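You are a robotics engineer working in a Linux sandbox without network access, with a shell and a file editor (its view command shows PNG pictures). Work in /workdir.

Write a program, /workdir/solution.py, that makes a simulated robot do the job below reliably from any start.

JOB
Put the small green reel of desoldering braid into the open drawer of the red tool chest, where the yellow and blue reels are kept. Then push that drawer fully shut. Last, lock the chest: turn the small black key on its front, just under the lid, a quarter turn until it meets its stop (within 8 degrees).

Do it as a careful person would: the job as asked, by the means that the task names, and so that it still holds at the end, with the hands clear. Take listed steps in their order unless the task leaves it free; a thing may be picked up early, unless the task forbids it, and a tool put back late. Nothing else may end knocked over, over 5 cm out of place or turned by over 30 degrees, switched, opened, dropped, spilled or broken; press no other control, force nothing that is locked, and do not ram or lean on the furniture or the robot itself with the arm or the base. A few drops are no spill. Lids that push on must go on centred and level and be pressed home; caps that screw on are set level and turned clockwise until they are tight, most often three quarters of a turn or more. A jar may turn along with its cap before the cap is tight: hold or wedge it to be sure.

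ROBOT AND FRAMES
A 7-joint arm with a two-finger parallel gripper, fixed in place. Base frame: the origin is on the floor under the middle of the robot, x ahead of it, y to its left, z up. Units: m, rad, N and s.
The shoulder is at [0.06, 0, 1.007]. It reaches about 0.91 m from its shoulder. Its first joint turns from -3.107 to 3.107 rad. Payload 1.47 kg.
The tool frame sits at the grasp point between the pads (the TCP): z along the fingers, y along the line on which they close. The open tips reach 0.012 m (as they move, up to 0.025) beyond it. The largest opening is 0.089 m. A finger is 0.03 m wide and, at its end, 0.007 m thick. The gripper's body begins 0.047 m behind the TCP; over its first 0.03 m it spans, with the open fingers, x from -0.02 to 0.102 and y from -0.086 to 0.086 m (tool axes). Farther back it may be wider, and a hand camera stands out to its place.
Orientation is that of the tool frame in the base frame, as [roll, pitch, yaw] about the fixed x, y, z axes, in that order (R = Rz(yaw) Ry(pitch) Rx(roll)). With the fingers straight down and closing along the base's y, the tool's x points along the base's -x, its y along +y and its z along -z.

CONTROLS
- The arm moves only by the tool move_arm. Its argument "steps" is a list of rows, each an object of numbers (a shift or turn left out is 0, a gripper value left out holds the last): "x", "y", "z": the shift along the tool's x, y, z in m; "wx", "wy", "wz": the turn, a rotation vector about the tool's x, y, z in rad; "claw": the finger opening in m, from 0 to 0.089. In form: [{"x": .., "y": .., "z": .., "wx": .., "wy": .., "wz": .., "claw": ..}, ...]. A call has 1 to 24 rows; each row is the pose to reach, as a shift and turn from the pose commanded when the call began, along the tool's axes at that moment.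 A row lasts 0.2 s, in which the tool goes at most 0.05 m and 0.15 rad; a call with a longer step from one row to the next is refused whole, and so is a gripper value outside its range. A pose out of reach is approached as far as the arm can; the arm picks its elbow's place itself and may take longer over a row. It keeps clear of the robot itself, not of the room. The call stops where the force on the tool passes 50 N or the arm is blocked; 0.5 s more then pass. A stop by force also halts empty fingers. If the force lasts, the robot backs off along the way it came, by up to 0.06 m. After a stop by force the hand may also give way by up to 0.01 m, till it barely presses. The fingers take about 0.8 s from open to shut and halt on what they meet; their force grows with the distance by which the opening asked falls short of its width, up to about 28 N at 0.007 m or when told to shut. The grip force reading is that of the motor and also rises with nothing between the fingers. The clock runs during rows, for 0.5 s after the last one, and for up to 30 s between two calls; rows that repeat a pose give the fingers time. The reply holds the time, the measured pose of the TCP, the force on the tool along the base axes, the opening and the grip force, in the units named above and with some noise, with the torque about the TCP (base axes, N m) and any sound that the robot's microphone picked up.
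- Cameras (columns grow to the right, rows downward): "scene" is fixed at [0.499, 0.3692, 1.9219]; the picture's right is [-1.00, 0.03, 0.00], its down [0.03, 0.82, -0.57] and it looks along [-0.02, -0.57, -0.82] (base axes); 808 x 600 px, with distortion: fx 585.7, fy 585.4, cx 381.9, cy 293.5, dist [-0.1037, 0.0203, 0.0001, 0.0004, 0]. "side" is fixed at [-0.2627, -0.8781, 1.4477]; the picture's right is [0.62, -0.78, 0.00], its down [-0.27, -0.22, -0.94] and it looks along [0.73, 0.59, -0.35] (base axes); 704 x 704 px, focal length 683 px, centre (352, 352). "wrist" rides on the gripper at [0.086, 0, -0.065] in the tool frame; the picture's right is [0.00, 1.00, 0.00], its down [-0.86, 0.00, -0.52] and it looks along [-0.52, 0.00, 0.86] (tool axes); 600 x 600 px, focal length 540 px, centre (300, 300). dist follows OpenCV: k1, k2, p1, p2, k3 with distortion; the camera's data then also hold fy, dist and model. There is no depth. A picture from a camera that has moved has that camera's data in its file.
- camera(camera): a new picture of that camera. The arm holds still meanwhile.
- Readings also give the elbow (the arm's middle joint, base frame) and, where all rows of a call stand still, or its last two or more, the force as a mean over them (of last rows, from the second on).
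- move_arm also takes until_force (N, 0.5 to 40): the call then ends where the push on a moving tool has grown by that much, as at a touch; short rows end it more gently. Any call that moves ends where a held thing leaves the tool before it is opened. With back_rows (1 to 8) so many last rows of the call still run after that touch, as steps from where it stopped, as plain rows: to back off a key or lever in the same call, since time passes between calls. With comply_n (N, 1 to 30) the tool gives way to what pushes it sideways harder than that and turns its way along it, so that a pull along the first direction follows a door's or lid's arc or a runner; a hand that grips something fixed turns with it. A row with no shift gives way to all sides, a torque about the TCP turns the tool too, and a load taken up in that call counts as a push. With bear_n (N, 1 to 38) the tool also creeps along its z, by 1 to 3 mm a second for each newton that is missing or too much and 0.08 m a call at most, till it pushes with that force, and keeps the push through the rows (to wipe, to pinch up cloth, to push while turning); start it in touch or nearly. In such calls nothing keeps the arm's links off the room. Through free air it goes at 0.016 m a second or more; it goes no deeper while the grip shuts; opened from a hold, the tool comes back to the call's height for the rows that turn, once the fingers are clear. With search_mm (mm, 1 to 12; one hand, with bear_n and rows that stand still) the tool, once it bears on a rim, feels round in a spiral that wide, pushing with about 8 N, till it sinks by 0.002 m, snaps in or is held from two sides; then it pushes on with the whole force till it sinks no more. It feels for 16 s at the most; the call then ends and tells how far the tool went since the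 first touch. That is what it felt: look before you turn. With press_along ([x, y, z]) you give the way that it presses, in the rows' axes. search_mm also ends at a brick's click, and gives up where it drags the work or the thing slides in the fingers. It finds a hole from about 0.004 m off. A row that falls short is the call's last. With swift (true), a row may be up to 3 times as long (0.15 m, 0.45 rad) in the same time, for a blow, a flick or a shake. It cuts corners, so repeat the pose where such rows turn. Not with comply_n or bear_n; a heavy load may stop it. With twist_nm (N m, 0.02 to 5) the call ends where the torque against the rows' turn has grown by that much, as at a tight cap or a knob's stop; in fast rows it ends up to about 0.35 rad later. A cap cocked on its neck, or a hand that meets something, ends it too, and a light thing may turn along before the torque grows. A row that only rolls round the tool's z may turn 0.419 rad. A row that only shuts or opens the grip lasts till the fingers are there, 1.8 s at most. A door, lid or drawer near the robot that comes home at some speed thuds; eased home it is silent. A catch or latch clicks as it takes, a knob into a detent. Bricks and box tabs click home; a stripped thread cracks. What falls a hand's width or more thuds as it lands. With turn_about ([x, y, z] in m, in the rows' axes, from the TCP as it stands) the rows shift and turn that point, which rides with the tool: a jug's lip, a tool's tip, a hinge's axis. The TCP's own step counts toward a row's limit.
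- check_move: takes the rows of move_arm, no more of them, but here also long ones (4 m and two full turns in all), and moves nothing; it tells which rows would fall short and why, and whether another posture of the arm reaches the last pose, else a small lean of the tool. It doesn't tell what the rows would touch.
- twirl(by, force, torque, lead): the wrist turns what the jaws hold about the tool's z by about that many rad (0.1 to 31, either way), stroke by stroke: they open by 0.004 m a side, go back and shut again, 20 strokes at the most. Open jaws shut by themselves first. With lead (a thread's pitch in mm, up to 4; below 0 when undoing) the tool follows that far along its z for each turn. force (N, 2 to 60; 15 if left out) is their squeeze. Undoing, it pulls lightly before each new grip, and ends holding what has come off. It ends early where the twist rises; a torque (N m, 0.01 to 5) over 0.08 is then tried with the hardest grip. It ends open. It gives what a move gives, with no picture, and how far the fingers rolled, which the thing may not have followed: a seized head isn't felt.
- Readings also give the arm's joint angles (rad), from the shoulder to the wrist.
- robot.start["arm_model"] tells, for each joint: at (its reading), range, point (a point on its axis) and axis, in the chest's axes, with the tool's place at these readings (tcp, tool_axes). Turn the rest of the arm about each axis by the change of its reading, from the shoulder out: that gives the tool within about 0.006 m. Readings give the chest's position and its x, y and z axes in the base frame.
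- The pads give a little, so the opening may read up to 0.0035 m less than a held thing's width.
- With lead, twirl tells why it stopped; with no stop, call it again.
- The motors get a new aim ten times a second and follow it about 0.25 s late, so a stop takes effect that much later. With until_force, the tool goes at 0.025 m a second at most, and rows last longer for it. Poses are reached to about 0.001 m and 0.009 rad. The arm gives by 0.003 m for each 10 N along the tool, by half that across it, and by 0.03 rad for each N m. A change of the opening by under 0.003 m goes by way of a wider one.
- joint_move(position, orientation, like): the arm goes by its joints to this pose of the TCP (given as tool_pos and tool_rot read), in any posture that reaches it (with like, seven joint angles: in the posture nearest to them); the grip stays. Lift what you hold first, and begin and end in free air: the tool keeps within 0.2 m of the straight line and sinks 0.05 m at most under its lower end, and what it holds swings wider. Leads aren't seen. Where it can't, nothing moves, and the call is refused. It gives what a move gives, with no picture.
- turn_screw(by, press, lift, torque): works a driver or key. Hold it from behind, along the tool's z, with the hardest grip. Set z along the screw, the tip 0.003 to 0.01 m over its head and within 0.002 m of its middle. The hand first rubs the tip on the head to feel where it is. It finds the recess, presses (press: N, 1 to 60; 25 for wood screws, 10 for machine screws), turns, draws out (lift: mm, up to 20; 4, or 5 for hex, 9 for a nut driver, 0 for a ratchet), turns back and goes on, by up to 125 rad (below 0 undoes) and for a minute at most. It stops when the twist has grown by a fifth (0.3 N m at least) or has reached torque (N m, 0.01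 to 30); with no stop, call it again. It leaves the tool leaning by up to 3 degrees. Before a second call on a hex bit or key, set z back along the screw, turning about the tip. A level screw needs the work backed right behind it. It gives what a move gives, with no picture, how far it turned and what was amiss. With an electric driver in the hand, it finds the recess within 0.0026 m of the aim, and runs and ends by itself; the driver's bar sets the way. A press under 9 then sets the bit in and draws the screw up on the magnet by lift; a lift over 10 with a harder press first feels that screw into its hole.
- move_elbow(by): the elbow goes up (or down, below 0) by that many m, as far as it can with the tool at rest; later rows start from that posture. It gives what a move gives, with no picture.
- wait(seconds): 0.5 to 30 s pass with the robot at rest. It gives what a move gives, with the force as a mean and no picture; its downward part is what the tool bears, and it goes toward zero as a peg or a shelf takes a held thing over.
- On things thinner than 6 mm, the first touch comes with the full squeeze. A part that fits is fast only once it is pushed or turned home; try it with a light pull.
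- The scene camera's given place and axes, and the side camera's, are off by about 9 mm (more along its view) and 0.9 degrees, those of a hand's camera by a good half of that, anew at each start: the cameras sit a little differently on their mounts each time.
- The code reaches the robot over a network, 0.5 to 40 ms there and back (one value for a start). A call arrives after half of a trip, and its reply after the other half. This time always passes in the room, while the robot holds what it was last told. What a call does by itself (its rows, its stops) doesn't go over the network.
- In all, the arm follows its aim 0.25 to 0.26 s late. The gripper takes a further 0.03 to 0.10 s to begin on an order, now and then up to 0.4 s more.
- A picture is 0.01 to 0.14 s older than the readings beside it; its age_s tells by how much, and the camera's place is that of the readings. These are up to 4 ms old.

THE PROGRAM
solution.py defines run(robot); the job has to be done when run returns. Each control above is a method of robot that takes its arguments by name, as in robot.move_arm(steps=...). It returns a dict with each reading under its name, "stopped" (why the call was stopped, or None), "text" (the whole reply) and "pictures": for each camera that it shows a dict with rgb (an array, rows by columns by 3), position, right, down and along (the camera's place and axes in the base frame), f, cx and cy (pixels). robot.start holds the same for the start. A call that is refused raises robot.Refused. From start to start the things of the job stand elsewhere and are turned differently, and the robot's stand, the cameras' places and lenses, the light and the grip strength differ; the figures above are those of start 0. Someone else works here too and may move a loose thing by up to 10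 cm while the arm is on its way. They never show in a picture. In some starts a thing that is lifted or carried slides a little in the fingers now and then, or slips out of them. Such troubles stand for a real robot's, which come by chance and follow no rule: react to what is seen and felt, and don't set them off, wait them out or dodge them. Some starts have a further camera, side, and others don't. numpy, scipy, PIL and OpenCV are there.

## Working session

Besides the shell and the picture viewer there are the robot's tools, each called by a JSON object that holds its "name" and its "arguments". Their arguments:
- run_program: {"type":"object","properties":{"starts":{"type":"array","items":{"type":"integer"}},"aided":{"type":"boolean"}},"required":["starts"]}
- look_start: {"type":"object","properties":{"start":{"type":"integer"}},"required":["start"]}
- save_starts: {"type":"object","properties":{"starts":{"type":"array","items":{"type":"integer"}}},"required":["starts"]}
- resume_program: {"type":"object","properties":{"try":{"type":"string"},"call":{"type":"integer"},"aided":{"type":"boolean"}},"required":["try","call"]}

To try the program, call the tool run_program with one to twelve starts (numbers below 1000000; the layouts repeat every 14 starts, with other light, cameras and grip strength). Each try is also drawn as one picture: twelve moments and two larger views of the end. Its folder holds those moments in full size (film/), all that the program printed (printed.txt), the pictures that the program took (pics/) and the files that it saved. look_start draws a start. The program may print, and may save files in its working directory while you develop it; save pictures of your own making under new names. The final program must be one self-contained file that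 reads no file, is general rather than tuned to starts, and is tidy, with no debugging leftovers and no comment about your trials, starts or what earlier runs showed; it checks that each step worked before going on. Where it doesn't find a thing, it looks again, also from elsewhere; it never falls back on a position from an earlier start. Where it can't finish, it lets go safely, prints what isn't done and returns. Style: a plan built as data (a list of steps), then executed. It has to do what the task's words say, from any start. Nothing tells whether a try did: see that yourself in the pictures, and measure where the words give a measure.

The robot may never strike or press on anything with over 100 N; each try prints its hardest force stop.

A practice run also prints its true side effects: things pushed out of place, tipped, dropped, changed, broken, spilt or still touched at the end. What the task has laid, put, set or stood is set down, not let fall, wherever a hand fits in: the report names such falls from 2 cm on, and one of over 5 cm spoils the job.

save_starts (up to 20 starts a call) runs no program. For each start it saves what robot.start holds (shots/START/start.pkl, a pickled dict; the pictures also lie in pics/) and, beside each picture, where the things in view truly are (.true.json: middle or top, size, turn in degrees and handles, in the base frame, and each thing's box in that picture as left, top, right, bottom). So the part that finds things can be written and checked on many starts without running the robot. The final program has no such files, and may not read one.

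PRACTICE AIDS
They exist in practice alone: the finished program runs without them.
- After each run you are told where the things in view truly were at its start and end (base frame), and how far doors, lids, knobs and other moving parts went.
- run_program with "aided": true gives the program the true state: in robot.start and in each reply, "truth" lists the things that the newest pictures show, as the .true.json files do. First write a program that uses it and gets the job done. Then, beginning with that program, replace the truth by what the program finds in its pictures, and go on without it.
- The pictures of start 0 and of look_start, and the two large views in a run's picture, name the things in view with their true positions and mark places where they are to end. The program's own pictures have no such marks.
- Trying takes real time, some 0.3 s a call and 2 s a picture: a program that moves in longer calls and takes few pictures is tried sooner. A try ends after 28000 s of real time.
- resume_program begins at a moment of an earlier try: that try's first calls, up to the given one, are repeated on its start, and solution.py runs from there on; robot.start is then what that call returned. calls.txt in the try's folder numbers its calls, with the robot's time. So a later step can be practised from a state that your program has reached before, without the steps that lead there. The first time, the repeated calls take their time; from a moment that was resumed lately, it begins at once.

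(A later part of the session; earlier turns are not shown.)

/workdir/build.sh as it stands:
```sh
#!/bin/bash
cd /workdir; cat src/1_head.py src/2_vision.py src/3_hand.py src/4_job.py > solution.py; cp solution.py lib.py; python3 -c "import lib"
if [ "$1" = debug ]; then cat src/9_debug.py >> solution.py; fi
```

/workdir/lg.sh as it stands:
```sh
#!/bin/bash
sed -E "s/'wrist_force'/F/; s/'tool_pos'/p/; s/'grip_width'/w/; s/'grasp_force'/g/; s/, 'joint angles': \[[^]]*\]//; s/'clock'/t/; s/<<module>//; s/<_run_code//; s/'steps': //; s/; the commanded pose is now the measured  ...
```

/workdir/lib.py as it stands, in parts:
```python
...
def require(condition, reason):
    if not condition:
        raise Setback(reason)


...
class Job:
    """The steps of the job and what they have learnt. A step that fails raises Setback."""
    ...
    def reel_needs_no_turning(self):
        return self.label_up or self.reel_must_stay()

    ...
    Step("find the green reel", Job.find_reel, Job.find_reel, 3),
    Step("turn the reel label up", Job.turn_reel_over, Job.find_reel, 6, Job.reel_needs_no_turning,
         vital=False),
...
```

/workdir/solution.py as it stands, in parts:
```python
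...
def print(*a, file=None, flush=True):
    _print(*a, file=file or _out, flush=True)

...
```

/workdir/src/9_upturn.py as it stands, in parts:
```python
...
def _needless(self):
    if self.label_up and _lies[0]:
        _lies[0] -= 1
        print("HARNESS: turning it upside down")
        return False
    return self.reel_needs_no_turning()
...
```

{"name": "run_program", "arguments": {"starts": [0,3,7,8,9,10,11,12,13]}}

```text
start 0: the program ran to its end; ended at 196 s after 140 calls; force stops 0; side effects: none; picture: runs/037_start0/film.png
truly, at the start (base frame, m): desoldering braid middle [0.393, -0.708, 0.905], turned -6.0 degrees; inside of the tool chest braid drawer top [0.651, 0.047, 1.114], turned -90.0 degrees; tool chest braid drawer middle [0.622, 0.047, 1.122], slid to 0.15 (shut 0.0, open 0.212); tool chest lock key middle [0.643, -0.003, 1.231], turned to 0.0 degrees (shut 0.0, open 90.0); desoldering braid middle [0.6, 0.13, 1.119], turned -96.0 degrees; desoldering braid middle [0.604, 0.047, 1.119], turned -80.0 degrees
truly, at the end (base frame, m): desoldering braid middle [0.574, -0.028, 1.119], turned 148.0 degrees; inside of the tool chest braid drawer top [0.651, 0.047, 1.114], turned -90.0 degrees; tool chest braid drawer middle [0.622, 0.047, 1.122], slid to 0.15 (shut 0.0, open 0.212); tool chest lock key middle [0.643, -0.003, 1.231], turned to 0.0 degrees (shut 0.0, open 90.0); desoldering braid middle [0.604, 0.047, 1.119], turned -80.0 degrees; desoldering braid middle [0.601, 0.13, 1.119], turned -96.0 degrees; desoldering braid middle [0.699, 0.051, 1.119], turned -84.0 degrees; desoldering braid middle [0.699, 0.135, 1.119], turned -91.0 degrees; tool chest tweezers drawer middle [0.772, 0.047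, 1.171], slid to 0.0 (shut 0.0, open 0.212); tweezers middle [0.796, 0.044, 1.168], turned -86.0 degrees; tool chest lid middle [0.804, -0.093, 1.29], turned to -0.0 degrees (shut 0.0, open 95.0); tool chest drivers drawer middle [0.769, -0.093, 1.067], slid to 0.0 (shut 0.0, open 0.212); flux pen middle [0.769, -0.234, 1.171], turned -88.0 degrees; tool chest flux drawer middle [0.772, -0.234, 1.171], slid to 0.0 (shut 0.0, open 0.212); tool chest stubs drawer middle [0.772, -0.234, 1.122], slid to 0.0 (shut 0.0, open 0.212); tool chest boards drawer middle [0.769, -0.093, 1.006], slid to 0.0 (shut 0.0, open 0.212)
truly, parts that move: tool chest braid drawer slides from 0 (shut) to 212 (open) mm: 150 at the start, 150 to 150 on the way, 150 at the end; tool chest lock key turns from 0 (shut) to 90 (open) degrees: 0 at the start, 0 to 0 on the way, 0 at the end; tool chest lid turns from 0 (shut) to 95 (open) degrees: -0 at the start, -0 to -0 on the way, -0 at the end; tool chest tweezers drawer slides from 0 (shut) to 212 (open) mm: 0 at the start, 0 to 0 on the way, 0 at the end; tool chest flux drawer slides from 0 (shut) to 212 (open) mm: 0 at the start, 0 to 0 on the way, 0 at the end; tool chest drivers drawer slides from 0 (shut) to 212 (open) mm: 0 at the start, 0 to 0 on the way, 0 at the end; tool chest stubs drawer slides from 0 (shut) to 212 (open) mm: 0 at the start, 0 to 0 on the way, 0 at the end; tool chest boards drawer slides from 0 (shut) to 212 (open) mm: 0 at the start, 0 to 0 on the way, 0 at the end

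start 3: the program ran to its end; ended at 321 s after 220 calls; force stops 0; side effects: none; picture: runs/037_start3/film.png
truly, at the start (base frame, m): desoldering braid middle [-0.001, -0.752, 0.905], turned -60.0 degrees; inside of the tool chest braid drawer top [0.529, -0.462, 1.114], turned -135.0 degrees; tool chest braid drawer middle [0.509, -0.441, 1.122], slid to 0.15 (shut 0.0, open 0.212); tool chest lock key middle [0.488, -0.492, 1.231], turned to 0.0 degrees (shut 0.0, open 90.0); desoldering braid middle [0.552, -0.368, 1.119], turned -141.0 degrees; desoldering braid middle [0.496, -0.429, 1.119], turned -125.0 degrees
truly, at the end (base frame, m): desoldering braid middle [0.422, -0.461, 1.119], turned -26.0 degrees; inside of the tool chest braid drawer top [0.529, -0.462, 1.114], turned -135.0 degrees; tool chest braid drawer middle [0.509, -0.441, 1.122], slid to 0.15 (shut 0.0, open 0.212); tool chest lock key middle [0.488, -0.492, 1.231], turned to 0.0 degrees (shut 0.0, open 90.0); desoldering braid middle [0.496, -0.429, 1.119], turned -125.0 degrees; desoldering braid middle [0.552, -0.368, 1.119], turned -141.0 degrees; desoldering braid middle [0.565, -0.494, 1.119], turned -129.0 degrees; desoldering braid middle [0.625, -0.434, 1.119], turned -136.0 degrees; tool chest tweezers drawer middle [0.615, -0.547, 1.171], slid to 0.0 (shut 0.0, open 0.212); tool chest lid middle [0.538, -0.669, 1.29], turned to -0.0 degrees (shut 0.0, open 95.0); tool chest drivers drawer middle [0.514, -0.645, 1.067], slid to 0.0 (shut 0.0, open 0.212); tool chest flux drawer middle [0.416, -0.746, 1.171], slid to 0.0 (shut 0.0, open 0.212); tool chest stubs drawer middle [0.416, -0.746, 1.122], slid to 0.0 (shut 0.0, open 0.212); tool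 chest boards drawer middle [0.513, -0.645, 1.006], slid to 0.0 (shut 0.0, open 0.212); flux pen middle [0.504, -0.251, 0.908], turned -55.0 degrees; brass standoff middle [0.594, -0.325, 0.913], turned -135.0 degrees
truly, parts that move: tool chest braid drawer slides from 0 (shut) to 212 (open) mm: 150 at the start, 150 to 150 on the way, 150 at the end; tool chest lock key turns from 0 (shut) to 90 (open) degrees: 0 at the start, 0 to 0 on the way, 0 at the end; tool chest tweezers drawer slides from 0 (shut) to 212 (open) mm: 0 at the start, 0 to 0 on the way, 0 at the end; tool chest lid turns from 0 (shut) to 95 (open) degrees: -0 at the start, -0 to -0 on the way, -0 at the end; tool chest drivers drawer slides from 0 (shut) to 212 (open) mm: 0 at the start, 0 to 0 on the way, 0 at the end; tool chest flux drawer slides from 0 (shut) to 212 (open) mm: 0 at the start, 0 to 0 on the way, 0 at the end; tool chest stubs drawer slides from 0 (shut) to 212 (open) mm: 0 at the start, 0 to 0 on the way, 0 at the end; tool chest boards drawer slides from 0 (shut) to 212 (open) mm: 0 at the start, 0 to 0 on the way, 0 at the end

start 7: the program ran to its end; ended at 308 s after 205 calls; force stops 0; side effects: none; picture: runs/037_start7/film.png
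truly, at the start (base frame, m): desoldering braid middle [0.512, -0.417, 0.905], turned -130.0 degrees; inside of the tool chest braid drawer top [0.751, 0.097, 1.114], turned -90.0 degrees; tool chest braid drawer middle [0.722, 0.097, 1.122], slid to 0.15 (shut 0.0, open 0.212); tool chest lock key middle [0.743, 0.047, 1.231], turned to 0.0 degrees (shut 0.0, open 90.0); desoldering braid middle [0.701, 0.179, 1.119], turned -96.0 degrees; desoldering braid middle [0.704, 0.097, 1.119], turned -80.0 degrees
truly, at the end (base frame, m): desoldering braid middle [0.674, 0.022, 1.119], turned -93.0 degrees; inside of the tool chest braid drawer top [0.75, 0.097, 1.114], turned -90.0 degrees; tool chest braid drawer middle [0.722, 0.097, 1.122], slid to 0.1503 (shut 0.0, open 0.212); tool chest lock key middle [0.743, 0.047, 1.231], turned to 0.0 degrees (shut 0.0, open 90.0); desoldering braid middle [0.704, 0.097, 1.119], turned -80.0 degrees; desoldering braid middle [0.7, 0.179, 1.119], turned -96.0 degrees; desoldering braid middle [0.799, 0.1, 1.119], turned -84.0 degrees; tool chest tweezers drawer middle [0.872, 0.097, 1.171], slid to 0.0 (shut 0.0, open 0.212); tool chest lid middle [0.904, -0.043, 1.29], turned to -0.0 degrees (shut 0.0, open 95.0); tool chest drivers drawer middle [0.869, -0.043, 1.067], slid to 0.0 (shut 0.0, open 0.212); tool chest flux drawer middle [0.872, -0.184, 1.171], slid to 0.0 (shut 0.0, open 0.212); tool chest stubs drawer middle [0.872, -0.184, 1.122], slid to 0.0 (shut 0.0, open 0.212); tool chest boards drawer middle [0.869, -0.043, 1.006], slid to 0.0 (shut 0.0, open 0.212); flux pen middle [0.584, 0.229, 0.908], turned -10.0 degrees; tool chest spools drawer middle [0.868, -0.043, 0.941], slid to 0.0 (shut 0.0, open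 0.212)
truly, parts that move: tool chest braid drawer slides from 0 (shut) to 212 (open) mm: 150 at the start, 150 to 150.3 on the way, 150.3 at the end; tool chest lock key turns from 0 (shut) to 90 (open) degrees: 0 at the start, 0 to 0 on the way, 0 at the end; tool chest tweezers drawer slides from 0 (shut) to 212 (open) mm: 0 at the start, 0 to 0 on the way, 0 at the end; tool chest lid turns from 0 (shut) to 95 (open) degrees: -0 at the start, -0 to -0 on the way, -0 at the end; tool chest drivers drawer slides from 0 (shut) to 212 (open) mm: 0 at the start, 0 to 0 on the way, 0 at the end; tool chest flux drawer slides from 0 (shut) to 212 (open) mm: 0 at the start, 0 to 0 on the way, 0 at the end; tool chest boards drawer slides from 0 (shut) to 212 (open) mm: 0 at the start, 0 to 0 on the way, 0 at the end; tool chest stubs drawer slides from 0 (shut) to 212 (open) mm: 0 at the start, 0 to 0 on the way, 0 at the end

start 8: the program ran to its end; ended at 327 s after 216 calls; force stops 0; side effects: none; picture: runs/037_start8/film.png
truly, at the start (base frame, m): desoldering braid middle [-0.01, -0.791, 0.905], turned -139.0 degrees; inside of the tool chest braid drawer top [0.564, -0.497, 1.114], turned -135.0 degrees; tool chest braid drawer middle [0.544, -0.477, 1.122], slid to 0.15 (shut 0.0, open 0.212); tool chest lock key middle [0.523, -0.527, 1.231], turned to 0.0 degrees (shut 0.0, open 90.0); desoldering braid middle [0.531, -0.464, 1.119], turned -125.0 degrees
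truly, at the end (base frame, m): desoldering braid middle [0.456, -0.496, 1.119], turned -114.0 degrees; inside of the tool chest braid drawer top [0.564, -0.497, 1.114], turned -135.0 degrees; tool chest braid drawer middle [0.544, -0.477, 1.122], slid to 0.15 (shut 0.0, open 0.212); tool chest lock key middle [0.523, -0.527, 1.231], turned to 0.0 degrees (shut 0.0, open 90.0); desoldering braid middle [0.531, -0.464, 1.119], turned -125.0 degrees; desoldering braid middle [0.587, -0.404, 1.119], turned -141.0 degrees; desoldering braid middle [0.601, -0.529, 1.119], turned -129.0 degrees; tweezers middle [0.638, -0.564, 1.168], turned -136.0 degrees; desoldering braid middle [0.66, -0.47, 1.119], turned -136.0 degrees; tool chest tweezers drawer middle [0.65, -0.583, 1.171], slid to 0.0 (shut 0.0, open 0.212); tool chest lid middle [0.574, -0.705, 1.29], turned to -0.0 degrees (shut 0.0, open 95.0); tool chest drivers drawer middle [0.549, -0.68, 1.067], slid to 0.0 (shut 0.0, open 0.212); tool chest flux drawer middle [0.452, -0.782, 1.171], slid to 0.0 (shut 0.0, open 0.212); tool chest stubs drawer middle [0.452, -0.782, 1.122], slid to 0.0 (shut 0.0, open 0.212); tool chest boards drawer middle [0.549, -0.68, 1.006], slid to 0.0 (shut 0.0, open 0.212); flux pen middle [0.54, -0.286, 0.908], turned -55.0 degrees
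truly, parts that move: tool chest braid drawer slides from 0 (shut) to 212 (open) mm: 150 at the start, 150 to 150 on the way, 150 at the end; tool chest lock key turns from 0 (shut) to 90 (open) degrees: 0 at the start, 0 to 0 on the way, 0 at the end; tool chest tweezers drawer slides from 0 (shut) to 212 (open) mm: 0 at the start, 0 to 0 on the way, 0 at the end; tool chest lid turns from 0 (shut) to 95 (open) degrees: -0 at the start, -0 to -0 on the way, -0 at the end; tool chest drivers drawer slides from 0 (shut) to 212 (open) mm: 0 at the start, 0 to 0 on the way, 0 at the end; tool chest flux drawer slides from 0 (shut) to 212 (open) mm: 0 at the start, 0 to 0 on the way, 0 at the end; tool chest stubs drawer slides from 0 (shut) to 212 (open) mm: 0 at the start, 0 to 0 on the way, 0 at the end; tool chest boards drawer slides from 0 (shut) to 212 (open) mm: 0 at the start, 0 to 0 on the way, 0 at the end

start 9: the program ran to its end; ended at 304 s after 206 calls; force stops 0; side effects: none; picture: runs/037_start9/film.png
truly, at the start (base frame, m): desoldering braid middle [0.02, -0.682, 0.905], turned 100.0 degrees; inside of the tool chest braid drawer top [0.529, -0.532, 1.114], turned -135.0 degrees; tool chest braid drawer middle [0.509, -0.512, 1.122], slid to 0.15 (shut 0.0, open 0.212); tool chest lock key middle [0.488, -0.563, 1.231], turned to 0.0 degrees (shut 0.0, open 90.0); desoldering braid middle [0.552, -0.439, 1.119], turned -141.0 degrees; desoldering braid middle [0.496, -0.5, 1.119], turned -125.0 degrees
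truly, at the end (base frame, m): desoldering braid middle [0.421, -0.533, 1.119], turned 109.0 degrees; inside of the tool chest braid drawer top [0.529, -0.532, 1.114], turned -135.0 degrees; tool chest braid drawer middle [0.509, -0.512, 1.122], slid to 0.15 (shut 0.0, open 0.212); tool chest lock key middle [0.488, -0.563, 1.231], turned to 0.0 degrees (shut 0.0, open 90.0); desoldering braid middle [0.496, -0.5, 1.119], turned -125.0 degrees; desoldering braid middle [0.552, -0.439, 1.119], turned -141.0 degrees; desoldering braid middle [0.565, -0.564, 1.119], turned -129.0 degrees; desoldering braid middle [0.625, -0.505, 1.119], turned -136.0 degrees; tool chest tweezers drawer middle [0.615, -0.618, 1.171], slid to 0.0 (shut 0.0, open 0.212); tool chest lid middle [0.538, -0.74, 1.29], turned to -0.0 degrees (shut 0.0, open 95.0); flux pen middle [0.371, -0.775, 1.171], turned -130.0 degrees; tool chest drivers drawer middle [0.514, -0.716, 1.067], slid to 0.0 (shut 0.0, open 0.212); tool chest flux drawer middle [0.416, -0.817, 1.171], slid to 0.0 (shut 0.0, open 0.212); tool chest stubs drawer middle [0.416, -0.817, 1.122], slid to 0.0 (shut 0.0, open 0.212); tool chest boards drawer middle [0.513, -0.715, 1.006], slid to 0.0 (shut 0.0, open 0.212); flux pen middle [0.504, -0.321, 0.908], turned -55.0 degrees
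truly, parts that move: tool chest braid drawer slides from 0 (shut) to 212 (open) mm: 150 at the start, 150 to 150 on the way, 150 at the end; tool chest lock key turns from 0 (shut) to 90 (open) degrees: 0 at the start, 0 to 0 on the way, 0 at the end; tool chest lid turns from 0 (shut) to 95 (open) degrees: -0 at the start, -0 to -0 on the way, -0 at the end; tool chest tweezers drawer slides from 0 (shut) to 212 (open) mm: 0 at the start, 0 to 0 on the way, 0 at the end; tool chest drivers drawer slides from 0 (shut) to 212 (open) mm: 0 at the start, 0 to 0 on the way, 0 at the end; tool chest flux drawer slides from 0 (shut) to 212 (open) mm: 0 at the start, 0 to 0 on the way, 0 at the end; tool chest boards drawer slides from 0 (shut) to 212 (open) mm: 0 at the start, 0 to 0 on the way, 0 at the end; tool chest stubs drawer slides from 0 (shut) to 212 (open) mm: 0 at the start, 0 to 0 on the way, 0 at the end

start 10: the program ran to its end; ended at 311 s after 204 calls; force stops 0; side effects: none; picture: runs/037_start10/film.png
truly, at the start (base frame, m): desoldering braid middle [0.436, -0.619, 0.905], turned -95.0 degrees; inside of the tool chest braid drawer top [0.65, -0.003, 1.114], turned -90.0 degrees; tool chest braid drawer middle [0.622, -0.003, 1.122], slid to 0.15 (shut 0.0, open 0.212); tool chest lock key middle [0.643, -0.053, 1.231], turned to 0.0 degrees (shut 0.0, open 90.0); desoldering braid middle [0.601, 0.079, 1.119], turned -96.0 degrees; desoldering braid middle [0.604, -0.003, 1.119], turned -80.0 degrees; desoldering braid middle [0.699, 0.084, 1.119], turned -91.0 degrees
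truly, at the end (base frame, m): desoldering braid middle [0.574, -0.078, 1.119], turned -95.0 degrees; inside of the tool chest braid drawer top [0.65, -0.003, 1.114], turned -90.0 degrees; tool chest braid drawer middle [0.622, -0.003, 1.122], slid to 0.15 (shut 0.0, open 0.212); tool chest lock key middle [0.643, -0.053, 1.231], turned to 0.0 degrees (shut 0.0, open 90.0); desoldering braid middle [0.604, -0.003, 1.119], turned -80.0 degrees; desoldering braid middle [0.601, 0.079, 1.119], turned -96.0 degrees; desoldering braid middle [0.699, 0.0, 1.119], turned -84.0 degrees; tool chest tweezers drawer middle [0.772, -0.003, 1.171], slid to 0.0 (shut 0.0, open 0.212); tool chest lid middle [0.804, -0.143, 1.29], turned to -0.0 degrees (shut 0.0, open 95.0); flux pen middle [0.711, -0.286, 1.171], turned -85.0 degrees; tool chest drivers drawer middle [0.769, -0.143, 1.067], slid to 0.0 (shut 0.0, open 0.212); tool chest flux drawer middle [0.772, -0.284, 1.171], slid to 0.0 (shut 0.0, open 0.212); tool chest stubs drawer middle [0.772, -0.284, 1.122], slid to 0.0 (shut 0.0, open 0.212); tool chest boards drawer middle [0.769, -0.143, 1.006], slid to 0.0 (shut 0.0, open 0.212); flux pen middle [0.484, 0.129, 0.908], turned -10.0 degrees; brass standoff middle [0.6, 0.14, 0.913], turned -90.0 degrees
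truly, parts that move: tool chest braid drawer slides from 0 (shut) to 212 (open) mm: 150 at the start, 150 to 150 on the way, 150 at the end; tool chest lock key turns from 0 (shut) to 90 (open) degrees: 0 at the start, 0 to 0 on the way, 0 at the end; tool chest lid turns from 0 (shut) to 95 (open) degrees: -0 at the start, -0 to -0 on the way, -0 at the end; tool chest tweezers drawer slides from 0 (shut) to 212 (open) mm: 0 at the start, 0 to 0 on the way, 0 at the end; tool chest drivers drawer slides from 0 (shut) to 212 (open) mm: 0 at the start, 0 to 0 on the way, 0 at the end; tool chest flux drawer slides from 0 (shut) to 212 (open) mm: 0 at the start, 0 to 0 on the way, 0 at the end; tool chest stubs drawer slides from 0 (shut) to 212 (open) mm: 0 at the start, 0 to 0 on the way, 0 at the end; tool chest boards drawer slides from 0 (shut) to 212 (open) mm: 0 at the start, 0 to 0 on the way, 0 at the end

start 11: the program ran to its end; ended at 386 s after 283 calls; force stops 0; side effects: none; picture: runs/037_start11/film.png
truly, at the start (base frame, m): desoldering braid middle [0.776, -0.157, 0.905], turned 22.0 degrees; inside of the tool chest braid drawer top [0.532, 0.458, 1.114], turned -45.0 degrees; tool chest braid drawer middle [0.512, 0.438, 1.122], slid to 0.15 (shut 0.0, open 0.212); tool chest lock key middle [0.563, 0.417, 1.231], turned to 0.0 degrees (shut 0.0, open 90.0); desoldering braid middle [0.439, 0.481, 1.119], turned -51.0 degrees; desoldering braid middle [0.5, 0.425, 1.119], turned -35.0 degrees
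truly, at the end (base frame, m): desoldering braid middle [0.531, 0.352, 1.119], turned -59.0 degrees; inside of the tool chest braid drawer top [0.532, 0.458, 1.114], turned -45.0 degrees; tool chest braid drawer middle [0.512, 0.438, 1.122], slid to 0.15 (shut 0.0, open 0.212); tool chest lock key middle [0.563, 0.417, 1.231], turned to 0.0 degrees (shut 0.0, open 90.0); desoldering braid middle [0.5, 0.425, 1.119], turned -35.0 degrees; desoldering braid middle [0.439, 0.481, 1.119], turned -51.0 degrees; desoldering braid middle [0.564, 0.495, 1.119], turned -39.0 degrees; desoldering braid middle [0.505, 0.554, 1.119], turned -46.0 degrees; tool chest tweezers drawer middle [0.618, 0.544, 1.171], slid to 0.0 (shut 0.0, open 0.212); tweezers middle [0.637, 0.558, 1.168], turned -41.0 degrees; tool chest lid middle [0.74, 0.468, 1.29], turned to -0.0 degrees (shut 0.0, open 95.0); tool chest drivers drawer middle [0.716, 0.443, 1.067], slid to 0.0 (shut 0.0, open 0.212); flux pen middle [0.815, 0.344, 1.171], turned -43.0 degrees; tool chest flux drawer middle [0.817, 0.346, 1.171], slid to 0.0 (shut 0.0, open 0.212); tool chest boards drawer middle [0.715, 0.443, 1.006], slid to 0.0 (shut 0.0, open 0.212); tool chest stubs drawer middle [0.817, 0.346, 1.122], slid to 0.0 (shut 0.0, open 0.212)
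truly, parts that move: tool chest braid drawer slides from 0 (shut) to 212 (open) mm: 150 at the start, 150 to 150 on the way, 150 at the end; tool chest lock key turns from 0 (shut) to 90 (open) degrees: 0 at the start, 0 to 0 on the way, 0 at the end; tool chest lid turns from 0 (shut) to 95 (open) degrees: -0 at the start, -0 to -0 on the way, -0 at the end; tool chest tweezers drawer slides from 0 (shut) to 212 (open) mm: 0 at the start, 0 to 0 on the way, 0 at the end; tool chest drivers drawer slides from 0 (shut) to 212 (open) mm: 0 at the start, 0 to 0 on the way, 0 at the end; tool chest flux drawer slides from 0 (shut) to 212 (open) mm: 0 at the start, 0 to 0 on the way, 0 at the end; tool chest boards drawer slides from 0 (shut) to 212 (open) mm: 0 at the start, 0 to 0 on the way, 0 at the end; tool chest stubs drawer slides from 0 (shut) to 212 (open) mm: 0 at the start, 0 to 0 on the way, 0 at the end

start 12: the program ran to its end; ended at 335 s after 221 calls; force stops 0; side effects: none; picture: runs/037_start12/film.png
truly, at the start (base frame, m): desoldering braid middle [0.733, -0.245, 0.905], turned -55.0 degrees; inside of the tool chest braid drawer top [0.462, 0.388, 1.114], turned -45.0 degrees; tool chest braid drawer middle [0.441, 0.367, 1.122], slid to 0.15 (shut 0.0, open 0.212); tool chest lock key middle [0.492, 0.347, 1.231], turned to 0.0 degrees (shut 0.0, open 90.0); desoldering braid middle [0.429, 0.355, 1.119], turned -35.0 degrees; desoldering braid middle [0.368, 0.41, 1.119], turned -51.0 degrees
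truly, at the end (base frame, m): desoldering braid middle [0.46, 0.28, 1.119], turned 174.0 degrees; inside of the tool chest braid drawer top [0.462, 0.388, 1.114], turned -45.0 degrees; tool chest braid drawer middle [0.441, 0.367, 1.122], slid to 0.15 (shut 0.0, open 0.212); tool chest lock key middle [0.492, 0.347, 1.231], turned to 0.0 degrees (shut 0.0, open 90.0); desoldering braid middle [0.429, 0.355, 1.119], turned -35.0 degrees; desoldering braid middle [0.368, 0.41, 1.119], turned -51.0 degrees; desoldering braid middle [0.494, 0.424, 1.119], turned -39.0 degrees; desoldering braid middle [0.434, 0.483, 1.119], turned -46.0 degrees; tool chest tweezers drawer middle [0.547, 0.474, 1.171], slid to 0.0 (shut 0.0, open 0.212); tweezers middle [0.567, 0.488, 1.168], turned -41.0 degrees; tool chest lid middle [0.669, 0.397, 1.29], turned to -0.0 degrees (shut 0.0, open 95.0); tool chest drivers drawer middle [0.645, 0.372, 1.067], slid to 0.0 (shut 0.0, open 0.212); precision screwdriver middle [0.669, 0.393, 1.065], turned -46.0 degrees; flux pen middle [0.744, 0.273, 1.171], turned -43.0 degrees; tool chest flux drawer middle [0.746, 0.275, 1.171], slid to 0.0 (shut 0.0, open 0.212); cable stub middle [0.722, 0.337, 1.117], turned -43.0 degrees
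truly, parts that move: tool chest braid drawer slides from 0 (shut) to 212 (open) mm: 150 at the start, 150 to 150 on the way, 150 at the end; tool chest lock key turns from 0 (shut) to 90 (open) degrees: 0 at the start, 0 to 0 on the way, 0 at the end; tool chest tweezers drawer slides from 0 (shut) to 212 (open) mm: 0 at the start, 0 to 0 on the way, 0 at the end; tool chest lid turns from 0 (shut) to 95 (open) degrees: -0 at the start, -0 to -0 on the way, -0 at the end; tool chest drivers drawer slides from 0 (shut) to 212 (open) mm: 0 at the start, 0 to 0 on the way, 0 at the end; tool chest flux drawer slides from 0 (shut) to 212 (open) mm: 0 at the start, 0 to 0 on the way, 0 at the end; tool chest stubs drawer slides from 0 (shut) to 212 (open) mm: 0 at the start, 0 to 0 on the way, 0 at the end; tool chest spools drawer slides from 0 (shut) to 212 (open) mm: 0 at the start, 0 to 0 on the way, 0 at the end

start 13: the program ran to its end; ended at 311 s after 211 calls; force stops 0; side effects: none; picture: runs/037_start13/film.png
truly, at the start (base frame, m): desoldering braid middle [0.563, -0.527, 0.905], turned -145.0 degrees; inside of the tool chest braid drawer top [0.651, 0.047, 1.114], turned -90.0 degrees; tool chest braid drawer middle [0.622, 0.047, 1.122], slid to 0.15 (shut 0.0, open 0.212); tool chest lock key middle [0.643, -0.003, 1.231], turned to 0.0 degrees (shut 0.0, open 90.0); desoldering braid middle [0.604, 0.047, 1.119], turned -80.0 degrees; desoldering braid middle [0.601, 0.129, 1.119], turned -96.0 degrees; desoldering braid middle [0.699, 0.05, 1.119], turned -84.0 degrees
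truly, at the end (base frame, m): desoldering braid middle [0.575, -0.028, 1.119], turned -161.0 degrees; inside of the tool chest braid drawer top [0.651, 0.047, 1.114], turned -90.0 degrees; tool chest braid drawer middle [0.622, 0.047, 1.122], slid to 0.15 (shut 0.0, open 0.212); tool chest lock key middle [0.643, -0.003, 1.231], turned to 0.0 degrees (shut 0.0, open 90.0); desoldering braid middle [0.604, 0.047, 1.119], turned -80.0 degrees; desoldering braid middle [0.601, 0.129, 1.119], turned -96.0 degrees; desoldering braid middle [0.699, 0.05, 1.119], turned -84.0 degrees; tweezers middle [0.75, 0.052, 1.168], turned -91.0 degrees; tool chest tweezers drawer middle [0.772, 0.047, 1.171], slid to 0.0 (shut 0.0, open 0.212); tool chest lid middle [0.804, -0.093, 1.29], turned to -0.0 degrees (shut 0.0, open 95.0); tool chest drivers drawer middle [0.769, -0.093, 1.067], slid to 0.0 (shut 0.0, open 0.212); tool chest flux drawer middle [0.772, -0.234, 1.171], slid to 0.0 (shut 0.0, open 0.212); tool chest stubs drawer middle [0.772, -0.234, 1.122], slid to 0.0 (shut 0.0, open 0.212); tool chest boards drawer middle [0.769, -0.093, 1.006], slid to 0.0 (shut 0.0, open 0.212); flux pen middle [0.484, 0.179, 0.908], turned -10.0 degrees; brass standoff middle [0.6, 0.19, 0.913], turned -90.0 degrees
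truly, parts that move: tool chest braid drawer slides from 0 (shut) to 212 (open) mm: 150 at the start, 150 to 150 on the way, 150 at the end; tool chest lock key turns from 0 (shut) to 90 (open) degrees: 0 at the start, 0 to 0 on the way, 0 at the end; tool chest lid turns from 0 (shut) to 95 (open) degrees: -0 at the start, -0 to -0 on the way, -0 at the end; tool chest tweezers drawer slides from 0 (shut) to 212 (open) mm: 0 at the start, 0 to 0 on the way, 0 at the end; tool chest drivers drawer slides from 0 (shut) to 212 (open) mm: 0 at the start, 0 to 0 on the way, 0 at the end; tool chest flux drawer slides from 0 (shut) to 212 (open) mm: 0 at the start, 0 to 0 on the way, 0 at the end; tool chest boards drawer slides from 0 (shut) to 212 (open) mm: 0 at the start, 0 to 0 on the way, 0 at the end; tool chest stubs drawer slides from 0 (shut) to 212 (open) mm: 0 at the start, 0 to 0 on the way, 0 at the end
```

```bash
cd /workdir; for s in 0 3 7 8 9 10 11 12 13; do echo "== $s: $(sed -E 's/The green reel lies at .* m, label (up|down)\./\1/; s/HARNESS: turning it upside down/H/; s/Could not turn the reel label up: the reel still lies label down\./-/; s/Could not turn the reel label up: HARNESS again\./+/; /lock is at/d' runs/037_start$s/scatter.txt | tr '\n' ' ')"; done
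```

```text
== 0: up H Could not turn the reel label up: the reel slipped out of the fingers. up H Could not turn the reel label up: the reel slipped out of the fingers. up H down - down up The green reel lies in the drawer. Done: the reel is in the drawer, the drawer is shut and the chest is locked. 
== 3: up H down - down up + up H down - down Could not turn the reel label up: the reel slipped out of the fingers. down up + up H down - down up The green reel lies in the drawer. Done: the reel is in the drawer, the drawer is shut and the chest is locked. 
== 7: up H down - down up + up H down - down up + up H down - down up The green reel lies in the drawer. Done: the reel is in the drawer, the drawer is shut and the chest is locked. 
== 8: up H down - down up + up H down - down up + up H down - down up The green reel lies in the drawer. Done: the reel is in the drawer, the drawer is shut and the chest is locked. 
== 9: up H down - down up + up H down - down up + up H down - down up The green reel lies in the drawer. Done: the reel is in the drawer, the drawer is shut and the chest is locked. 
== 10: up H down - down up + up H down - down up + up H down - down up The green reel lies in the drawer. Done: the reel is in the drawer, the drawer is shut and the chest is locked. 
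== 11: up H Could not turn the reel label up: the reel slipped out of the fingers. up H down - down up + up H down - down Could not turn the reel label up: the reel slipped out of the fingers. down down - down Could not turn the reel label up: the reel slipped out of the fingers. down Could not turn the reel label up: the reel has gone from under the hand. down up Could not carry the reel to the drawer: the reel slipped out of the fingers. up Could not carry the reel to the drawer: the reel slipped out of the fingers. up The green reel lies in the drawer. Done: the reel is in the drawer, the drawer is shut and the chest is locked. 
== 12: up H down - down Could not turn the reel label up: the reel slipped out of the fingers. down Could not turn the reel label up: the reel slipped out of the fingers. up H down - down up + up H down - down up The green reel lies in the drawer. Done: the reel is in the drawer, the drawer is shut and the chest is locked. 
== 13: up H down - down up + up H down - down up + up H down - down up The green reel lies in the drawer. Done: the reel is in the drawer, the drawer is shut and the chest is locked. 
```

```bash
cd /workdir; python3 - <<'EOF'
import re,ast,glob,numpy as np
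for run in sorted(glob.glob('runs/037_start*')):
    worst=[]
    for line in open(run+'/log.txt'):
        m=re.search(r"'wrist_force': (\[.*?\])",line)
        if not m: continue
        f=np.linalg.norm(ast.literal_eval(m.group(1)))
        if 'bear_n' in line or 'until_force' in line: continue
        worst.append((round(f,1),line.split('{')[0]+line.split('}')[1][:50]))
    print(run, sorted(worst)[-2:], 'heard:', set(re.findall(r"'heard': (.*?)(?:, '|\})",open(run+'/log.txt').read())))
EOF
./lg.sh runs/037_start7/log.txt | tail -16 | cut -c1-210
sed -i 's/Job.turn_reel_over, Job.find_reel, 6, Job.reel_needs_no_turning,/Job.turn_reel_over, Job.find_reel, 10, Job.reel_needs_no_turning,/' src/4_job.py
cat > src/9_upturn_drawer.py <<'EOF'

_turn, _check = Job.turn_reel_over, Job.check_reel_stowed
_phase = [0]
def _needless(self):
    if _phase[0] == 0 and not self.label_up:
        _phase[0] = 1
    if _phase[0] < 2:
        return _phase[0] == 1
    return self.reel_needs_no_turning()
def _checking(self):
    _check(self)
    _phase[0] += 1
    require(_phase[0] > 2, "HARNESS: it lies upside down in the drawer")
PLAN = PLAN[:8]
PLAN[3] = PLAN[3]._replace(needless_if=_needless)
PLAN[7] = PLAN[7]._replace(action=_checking)
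EOF
./build.sh debug && cat src/9_upturn_drawer.py >> solution.py; awk 'length>100' lib.py
```

```text
runs/037_start0 [(np.float64(1.6), "131 move_arm  go<follow<carry<carry_reel {'clock': 180.2, 'tool"), (np.float64(1.7), "79 move_arm  go<follow<let_go<regroup {'clock': 100.2, 'tool_p")] heard: set()
runs/037_start10 [(np.float64(1.3), "82 move_arm  go<follow<move<pick_reel {'clock': 113.4, 'tool_p"), (np.float64(1.4), "4 move_arm  go<follow<move<travel {'clock': 9.4, 'tool_pos': ")] heard: set()
runs/037_start11 [(np.float64(2.0), "275 move_arm  go<follow<carry<carry_reel {'clock': 374.4, 'tool"), (np.float64(2.5), "184 move_arm  go<follow<carry<turn_reel_over {'clock': 260.1, '")] heard: {"'thud'"}
runs/037_start12 [(np.float64(1.5), "139 move_arm  go<follow<let_go<regroup {'clock': 210.7, 'tool_p"), (np.float64(1.8), "197 move_arm  go<follow<move<travel {'clock': 302.3, 'tool_pos'")] heard: set()
runs/037_start13 [(np.float64(1.8), "148 move_arm  go<follow<carry<pick_reel {'clock': 212.1, 'tool_"), (np.float64(3.0), "62 move_arm  grip<pick_reel<turn_reel_over<_turning {'clock': ")] heard: set()
runs/037_start3 [(np.float64(1.8), "189 move_arm  go<follow<carry<turn_reel_over {'clock': 273.1, '"), (np.float64(3.2), "129 move_arm  grip<pick_reel<turn_reel_over<_turning {'clock': ")] heard: set()
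runs/037_start7 [(np.float64(1.5), "96 move_arm  grip<find_reel<turn_reel_over<_turning {'clock': "), (np.float64(1.6), "130 move_arm  go<follow<move<travel {'clock': 194.3, 'tool_pos'")] heard: set()
runs/037_start8 [(np.float64(1.5), "63 move_arm  go<follow<carry<turn_reel_over {'clock': 86.1, 't"), (np.float64(1.8), "127 move_arm  grip<turn_reel_over<_turning<attempt {'clock': 19")] heard: set()
runs/037_start9 [(np.float64(1.8), "46 move_arm  go<follow<move<travel {'clock': 62.8, 'tool_pos':"), (np.float64(2.1), "39 move_arm  go<follow<let_go<regroup {'clock': 54.8, 'tool_po")] heard: set()
190 move_arm {21, 'until_force': 2.5} go<feel<pick_reel<attempt {t: 285.0, p: [0.6049, -0.1766, 0.9258], F: [0.6, 0.1, 0.3], w: 0.0598, g: 0.1, 'stopped': "row 16: the force on the tool changed by as much as wa
191 move_arm {3} go<follow<move<pick_reel {t: 286.2, p: [0.608, -0.177, 0.9278], F: [-0.6, -1.0, -0.3], w: 0.0598, g: 0.1}
192 move_arm {1} grip<pick_reel<attempt {t: 287.8, p: [0.6078, -0.177, 0.9282], F: [0.2, 0.1, 0.4], w: 0.0445, g: 22.6}
193 move_arm {4} go<follow<carry<pick_reel {t: 289.1, p: [0.5922, -0.171, 0.9723], F: [0.4, -0.2, 0.2], w: 0.0445, g: 23.1}
194 check_move {1} reaches<route_to<carry_reel<attempt 
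195 check_move {3} reaches<carry_reel<attempt 
196 move_arm {11} go<follow<carry<carry_reel {t: 292.2, p: [0.6182, -0.1615, 1.1914], F: [-0.6, -1.0, 0.5], w: 0.0445, g: 23.0}
197 move_arm {18} go<follow<carry<carry_reel {t: 296.3, p: [0.6743, 0.0214, 1.1897], F: [-0.7, 0.2, -0.5], w: 0.0445, g: 22.3}
198 move_arm {13, 'until_force': 2.5} go<feel<set_reel_down<attempt {t: 299.4, p: [0.6758, 0.0208, 1.1585], F: [0.9, 0.1, -1.0], w: 0.0445, g: 22.9}
199 move_arm {23, 'until_force': 2.5} go<feel<set_reel_down<attempt {t: 303.3, p: [0.6756, 0.0215, 1.142], F: [-0.2, 0.0, -0.2], w: 0.0445, g: 23.1, 'stopped': "row 17: the force on the tool changed by as much 
200 move_arm {1} grip<set_reel_down<attempt {t: 304.2, p: [0.6756, 0.0215, 1.142], F: [-0.2, 0.7, -0.6], w: 0.0538, g: 0.0}
201 move_arm {5} go<follow<move<set_reel_down {t: 305.8, p: [0.6729, 0.0218, 1.1922], F: [0.3, -0.6, -0.2], w: 0.0538, g: 0.0}
202 move_arm {1} grip<check_reel_stowed<attempt {t: 306.7, p: [0.673, 0.0219, 1.1916], F: [0.7, 0.1, 0.4], w: 0.0602, g: 0.1}
203 check_move {1} reaches<route_to<travel<look_down_at 
204 move_arm {6} go<follow<move<travel {t: 308.4, p: [0.6217, 0.066, 1.2906], F: [0.3, 0.2, -0.3], w: 0.0602, g: 0.0}
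205 camera {'camera': 'wrist'} picture<look<look_down_at<check_reel_stowed 
```

{"name": "run_program", "arguments": {"starts": [7,2,5,12]}}

```text
start 7: the program ran to its end; ended at 116 s after 92 calls; force stops 0; side effects: wick tipped; picture: runs/038_start7/film.png
truly, at the start (base frame, m): desoldering braid middle [0.512, -0.417, 0.905], turned -130.0 degrees; inside of the tool chest braid drawer top [0.751, 0.097, 1.114], turned -90.0 degrees; tool chest braid drawer middle [0.722, 0.097, 1.122], slid to 0.15 (shut 0.0, open 0.212); tool chest lock key middle [0.743, 0.047, 1.231], turned to 0.0 degrees (shut 0.0, open 90.0); desoldering braid middle [0.701, 0.179, 1.119], turned -96.0 degrees; desoldering braid middle [0.704, 0.097, 1.119], turned -80.0 degrees
truly, at the end (base frame, m): desoldering braid middle [0.734, 0.04, 1.119], turned 106.0 degrees; inside of the tool chest braid drawer top [0.751, 0.097, 1.114], turned -90.0 degrees; tool chest braid drawer middle [0.722, 0.097, 1.122], slid to 0.15 (shut 0.0, open 0.212); tool chest lock key middle [0.743, 0.047, 1.231], turned to 0.0 degrees (shut 0.0, open 90.0); desoldering braid middle [0.704, 0.097, 1.119], turned -80.0 degrees; desoldering braid middle [0.701, 0.179, 1.119], turned -96.0 degrees; desoldering braid middle [0.799, 0.1, 1.119], turned -84.0 degrees; tool chest tweezers drawer middle [0.872, 0.097, 1.171], slid to 0.0 (shut 0.0, open 0.212); tool chest lid middle [0.904, -0.043, 1.29], turned to -0.0 degrees (shut 0.0, open 95.0); tool chest drivers drawer middle [0.869, -0.043, 1.067], slid to 0.0 (shut 0.0, open 0.212); tool chest flux drawer middle [0.872, -0.184, 1.171], slid to 0.0 (shut 0.0, open 0.212); tool chest stubs drawer middle [0.872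, -0.184, 1.122], slid to 0.0 (shut 0.0, open 0.212); tool chest boards drawer middle [0.869, -0.043, 1.006], slid to 0.0 (shut 0.0, open 0.212); flux pen middle [0.584, 0.229, 0.908], turned -10.0 degrees; tool chest spools drawer middle [0.868, -0.043, 0.941], slid to 0.0 (shut 0.0, open 0.212)
truly, parts that move: tool chest braid drawer slides from 0 (shut) to 212 (open) mm: 150 at the start, 150 to 150 on the way, 150 at the end; tool chest lock key turns from 0 (shut) to 90 (open) degrees: 0 at the start, 0 to 0 on the way, 0 at the end; tool chest tweezers drawer slides from 0 (shut) to 212 (open) mm: 0 at the start, 0 to 0 on the way, 0 at the end; tool chest lid turns from 0 (shut) to 95 (open) degrees: -0 at the start, -0 to -0 on the way, -0 at the end; tool chest drivers drawer slides from 0 (shut) to 212 (open) mm: 0 at the start, 0 to 0 on the way, 0 at the end; tool chest flux drawer slides from 0 (shut) to 212 (open) mm: 0 at the start, 0 to 0 on the way, 0 at the end; tool chest boards drawer slides from 0 (shut) to 212 (open) mm: 0 at the start, 0 to 0 on the way, 0 at the end; tool chest stubs drawer slides from 0 (shut) to 212 (open) mm: 0 at the start, 0 to 0 on the way, 0 at the end
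The chest's lock is at [0.76  0.047 1.231] m; its drawer is open by 0.150 m.
The green reel lies at [ 0.512 -0.417  0.905] m, label up.
The green reel lies at [ 0.594 -0.18   0.905] m, label down.
Could not turn the reel label up: the reel still lies label down.
The green reel lies at [ 0.594 -0.18   0.905] m, label down.
The green reel lies in the drawer.
Could not see that the reel lies in the drawer: HARNESS: it lies upside down in the drawer.
The green reel lies at [0.675 0.02  1.119] m, label down.
Could not turn the reel label up: the reel has moved.
The green reel lies at [0.735 0.039 1.119] m, label down.
The green reel lies in the drawer.
Done: the reel is in the drawer, the drawer is shut and the chest is locked.
Not done: the reel lies upside down.

start 2: the program ran to its end; ended at 118 s after 94 calls; force stops 0; side effects: wick tipped; picture: runs/038_start2/film.png
truly, at the start (base frame, m): desoldering braid middle [0.677, 0.025, 0.905], turned -27.0 degrees; inside of the tool chest braid drawer top [0.462, 0.458, 1.114], turned -45.0 degrees; tool chest braid drawer middle [0.441, 0.438, 1.122], slid to 0.15 (shut 0.0, open 0.212); tool chest lock key middle [0.492, 0.417, 1.231], turned to 0.0 degrees (shut 0.0, open 90.0); desoldering braid middle [0.429, 0.425, 1.119], turned -35.0 degrees
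truly, at the end (base frame, m): desoldering braid middle [0.458, 0.35, 1.119], turned 108.0 degrees; inside of the tool chest braid drawer top [0.462, 0.458, 1.114], turned -45.0 degrees; tool chest braid drawer middle [0.441, 0.438, 1.122], slid to 0.15 (shut 0.0, open 0.212); tool chest lock key middle [0.492, 0.417, 1.231], turned to 0.0 degrees (shut 0.0, open 90.0); desoldering braid middle [0.429, 0.425, 1.119], turned -35.0 degrees; desoldering braid middle [0.368, 0.481, 1.119], turned -51.0 degrees; desoldering braid middle [0.494, 0.495, 1.119], turned -39.0 degrees; desoldering braid middle [0.434, 0.554, 1.119], turned -46.0 degrees; tool chest tweezers drawer middle [0.547, 0.544, 1.171], slid to 0.0 (shut 0.0, open 0.212); tool chest lid middle [0.669, 0.468, 1.29], turned to -0.0 degrees (shut 0.0, open 95.0); flux pen middle [0.705, 0.301, 1.171], turned -40.0 degrees; tool chest drivers drawer middle [0.645, 0.443, 1.067], slid to 0.0 (shut 0.0, open 0.212); tool chest flux drawer middle [0.746, 0.346, 1.171], slid to 0.0 (shut 0.0, open 0.212); tool chest stubs drawer middle [0.746, 0.346, 1.122], slid to 0.0 (shut 0.0, open 0.212); tool chest boards drawer middle [0.645, 0.443, 1.006], slid to 0.0 (shut 0.0, open 0.212); flux pen middle [0.251, 0.434, 0.908], turned 35.0 degrees
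truly, parts that move: tool chest braid drawer slides from 0 (shut) to 212 (open) mm: 150 at the start, 150 to 150 on the way, 150 at the end; tool chest lock key turns from 0 (shut) to 90 (open) degrees: 0 at the start, 0 to 0 on the way, 0 at the end; tool chest tweezers drawer slides from 0 (shut) to 212 (open) mm: 0 at the start, 0 to 0 on the way, 0 at the end; tool chest lid turns from 0 (shut) to 95 (open) degrees: -0 at the start, -0 to -0 on the way, -0 at the end; tool chest drivers drawer slides from 0 (shut) to 212 (open) mm: 0 at the start, 0 to 0 on the way, 0 at the end; tool chest flux drawer slides from 0 (shut) to 212 (open) mm: 0 at the start, 0 to 0 on the way, 0 at the end; tool chest stubs drawer slides from 0 (shut) to 212 (open) mm: 0 at the start, 0 to 0 on the way, 0 at the end; tool chest boards drawer slides from 0 (shut) to 212 (open) mm: 0 at the start, 0 to 0 on the way, 0 at the end
The chest's lock is at [0.504 0.43  1.231] m; its drawer is open by 0.152 m.
The green reel lies at [0.676 0.026 0.905] m, label up.
The green reel lies at [0.553 0.165 0.905] m, label down.
Could not turn the reel label up: the reel still lies label down.
The green reel lies at [0.553 0.166 0.905] m, label down.
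The green reel lies in the drawer.
Could not see that the reel lies in the drawer: HARNESS: it lies upside down in the drawer.
The green reel lies at [0.458 0.35  1.119] m, label down.
Could not turn the reel label up: the fingers missed the reel.
The green reel lies at [0.458 0.35  1.119] m, label down.
The green reel lies in the drawer.
Done: the reel is in the drawer, the drawer is shut and the chest is locked.
Not done: the reel lies upside down.

start 5: the program ran to its end; ended at 117 s after 94 calls; force stops 0; side effects: wick tipped; picture: runs/038_start5/film.png
truly, at the start (base frame, m): desoldering braid middle [0.089, -0.809, 0.905], turned -156.0 degrees; inside of the tool chest braid drawer top [0.564, -0.497, 1.114], turned -135.0 degrees; tool chest braid drawer middle [0.544, -0.477, 1.122], slid to 0.15 (shut 0.0, open 0.212); tool chest lock key middle [0.523, -0.527, 1.231], turned to 0.0 degrees (shut 0.0, open 90.0)
truly, at the end (base frame, m): desoldering braid middle [0.478, -0.48, 1.119], turned 78.0 degrees; inside of the tool chest braid drawer top [0.565, -0.498, 1.114], turned -135.0 degrees; tool chest braid drawer middle [0.545, -0.477, 1.122], slid to 0.1491 (shut 0.0, open 0.212); tool chest lock key middle [0.523, -0.527, 1.231], turned to 0.0 degrees (shut 0.0, open 90.0); desoldering braid middle [0.532, -0.465, 1.119], turned -125.0 degrees; desoldering braid middle [0.588, -0.404, 1.119], turned -141.0 degrees; desoldering braid middle [0.601, -0.53, 1.119], turned -129.0 degrees; tool chest tweezers drawer middle [0.65, -0.583, 1.171], slid to 0.0 (shut 0.0, open 0.212); tool chest lid middle [0.574, -0.705, 1.29], turned to -0.0 degrees (shut 0.0, open 95.0); tool chest drivers drawer middle [0.549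, -0.68, 1.067], slid to 0.0 (shut 0.0, open 0.212); tool chest flux drawer middle [0.452, -0.782, 1.171], slid to 0.0 (shut 0.0, open 0.212); tool chest stubs drawer middle [0.452, -0.782, 1.122], slid to 0.0 (shut 0.0, open 0.212); tool chest boards drawer middle [0.549, -0.68, 1.006], slid to 0.0 (shut 0.0, open 0.212); flux pen middle [0.54, -0.286, 0.908], turned -55.0 degrees; tool chest spools drawer middle [0.548, -0.68, 0.941], slid to 0.0 (shut 0.0, open 0.212)
truly, parts that move: tool chest braid drawer slides from 0 (shut) to 212 (open) mm: 150 at the start, 149.1 to 150 on the way, 149.1 at the end; tool chest lock key turns from 0 (shut) to 90 (open) degrees: 0 at the start, 0 to 0 on the way, 0 at the end; tool chest lid turns from 0 (shut) to 95 (open) degrees: -0 at the start, -0 to -0 on the way, -0 at the end; tool chest tweezers drawer slides from 0 (shut) to 212 (open) mm: 0 at the start, 0 to 0 on the way, 0 at the end; tool chest drivers drawer slides from 0 (shut) to 212 (open) mm: 0 at the start, 0 to 0 on the way, 0 at the end; tool chest flux drawer slides from 0 (shut) to 212 (open) mm: 0 at the start, 0 to 0 on the way, 0 at the end; tool chest stubs drawer slides from 0 (shut) to 212 (open) mm: 0 at the start, 0 to 0 on the way, 0 at the end; tool chest boards drawer slides from 0 (shut) to 212 (open) mm: 0 at the start, 0 to 0 on the way, 0 at the end
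The chest's lock is at [ 0.536 -0.538  1.231] m; its drawer is open by 0.150 m.
The green reel lies at [ 0.089 -0.808  0.905] m, label up.
The green reel lies at [ 0.271 -0.586  0.905] m, label down.
Could not turn the reel label up: the reel still lies label down.
The green reel lies at [ 0.272 -0.586  0.905] m, label down.
The green reel lies in the drawer.
Could not see that the reel lies in the drawer: HARNESS: it lies upside down in the drawer.
The green reel lies at [ 0.458 -0.495  1.119] m, label down.
Could not turn the reel label up: the fingers missed the reel.
The green reel lies at [ 0.478 -0.479  1.119] m, label down.
The green reel lies in the drawer.
Done: the reel is in the drawer, the drawer is shut and the chest is locked.
Not done: the reel lies upside down.

start 12: the program ran to its end; ended at 160 s after 130 calls; force stops 0; side effects: wick tipped; picture: runs/038_start12/film.png
truly, at the start (base frame, m): desoldering braid middle [0.733, -0.245, 0.905], turned -55.0 degrees; inside of the tool chest braid drawer top [0.462, 0.388, 1.114], turned -45.0 degrees; tool chest braid drawer middle [0.441, 0.367, 1.122], slid to 0.15 (shut 0.0, open 0.212); tool chest lock key middle [0.492, 0.347, 1.231], turned to 0.0 degrees (shut 0.0, open 90.0); desoldering braid middle [0.429, 0.355, 1.119], turned -35.0 degrees; desoldering braid middle [0.368, 0.41, 1.119], turned -51.0 degrees
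truly, at the end (base frame, m): desoldering braid middle [0.464, 0.277, 1.119], turned 158.0 degrees; inside of the tool chest braid drawer top [0.462, 0.388, 1.114], turned -45.0 degrees; tool chest braid drawer middle [0.441, 0.368, 1.122], slid to 0.1498 (shut 0.0, open 0.212); tool chest lock key middle [0.492, 0.347, 1.231], turned to 0.0 degrees (shut 0.0, open 90.0); desoldering braid middle [0.429, 0.355, 1.119], turned -35.0 degrees; desoldering braid middle [0.368, 0.41, 1.119], turned -51.0 degrees; desoldering braid middle [0.494, 0.424, 1.119], turned -39.0 degrees; desoldering braid middle [0.434, 0.484, 1.119], turned -46.0 degrees; tool chest tweezers drawer middle [0.547, 0.474, 1.171], slid to 0.0 (shut 0.0, open 0.212); tweezers middle [0.567, 0.488, 1.168], turned -41.0 degrees; tool chest lid middle [0.669, 0.397, 1.29], turned to -0.0 degrees (shut 0.0, open 95.0); tool chest drivers drawer middle [0.645, 0.372, 1.067], slid to 0.0 (shut 0.0, open 0.212); precision screwdriver middle [0.669, 0.393, 1.065], turned -46.0 degrees; flux pen middle [0.744, 0.273, 1.171], turned -43.0 degrees; tool chest flux drawer middle [0.746, 0.275, 1.171], slid to 0.0 (shut 0.0, open 0.212); cable stub middle [0.722, 0.337, 1.117], turned -43.0 degrees
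truly, parts that move: tool chest braid drawer slides from 0 (shut) to 212 (open) mm: 150 at the start, 149.8 to 150 on the way, 149.8 at the end; tool chest lock key turns from 0 (shut) to 90 (open) degrees: 0 at the start, 0 to 0 on the way, 0 at the end; tool chest tweezers drawer slides from 0 (shut) to 212 (open) mm: 0 at the start, 0 to 0 on the way, 0 at the end; tool chest lid turns from 0 (shut) to 95 (open) degrees: -0 at the start, -0 to -0 on the way, -0 at the end; tool chest drivers drawer slides from 0 (shut) to 212 (open) mm: 0 at the start, 0 to 0 on the way, 0 at the end; tool chest flux drawer slides from 0 (shut) to 212 (open) mm: 0 at the start, 0 to 0 on the way, 0 at the end; tool chest stubs drawer slides from 0 (shut) to 212 (open) mm: 0 at the start, 0 to 0 on the way, 0 at the end; tool chest spools drawer slides from 0 (shut) to 212 (open) mm: 0 at the start, 0 to 0 on the way, 0 at the end
The chest's lock is at [0.504 0.359 1.232] m; its drawer is open by 0.151 m.
The green reel lies at [ 0.733 -0.244  0.907] m, label up.
The green reel lies at [0.553 0.095 0.907] m, label down.
Could not turn the reel label up: the reel still lies label down.
The green reel lies at [0.553 0.095 0.907] m, label down.
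Could not carry the reel to the drawer: the reel slipped out of the fingers.
The green reel lies at [0.553 0.118 0.907] m, label down.
Could not pick up the reel: the reel has gone from under the hand.
The green reel lies at [0.528 0.045 0.907] m, label down.
The green reel lies in the drawer.
Could not see that the reel lies in the drawer: HARNESS: it lies upside down in the drawer.
The green reel lies at [0.461 0.281 1.121] m, label down.
Could not turn the reel label up: the fingers missed the reel.
The green reel lies at [0.465 0.277 1.121] m, label down.
The green reel lies in the drawer.
Done: the reel is in the drawer, the drawer is shut and the chest is locked.
Not done: the reel lies upside down.
```

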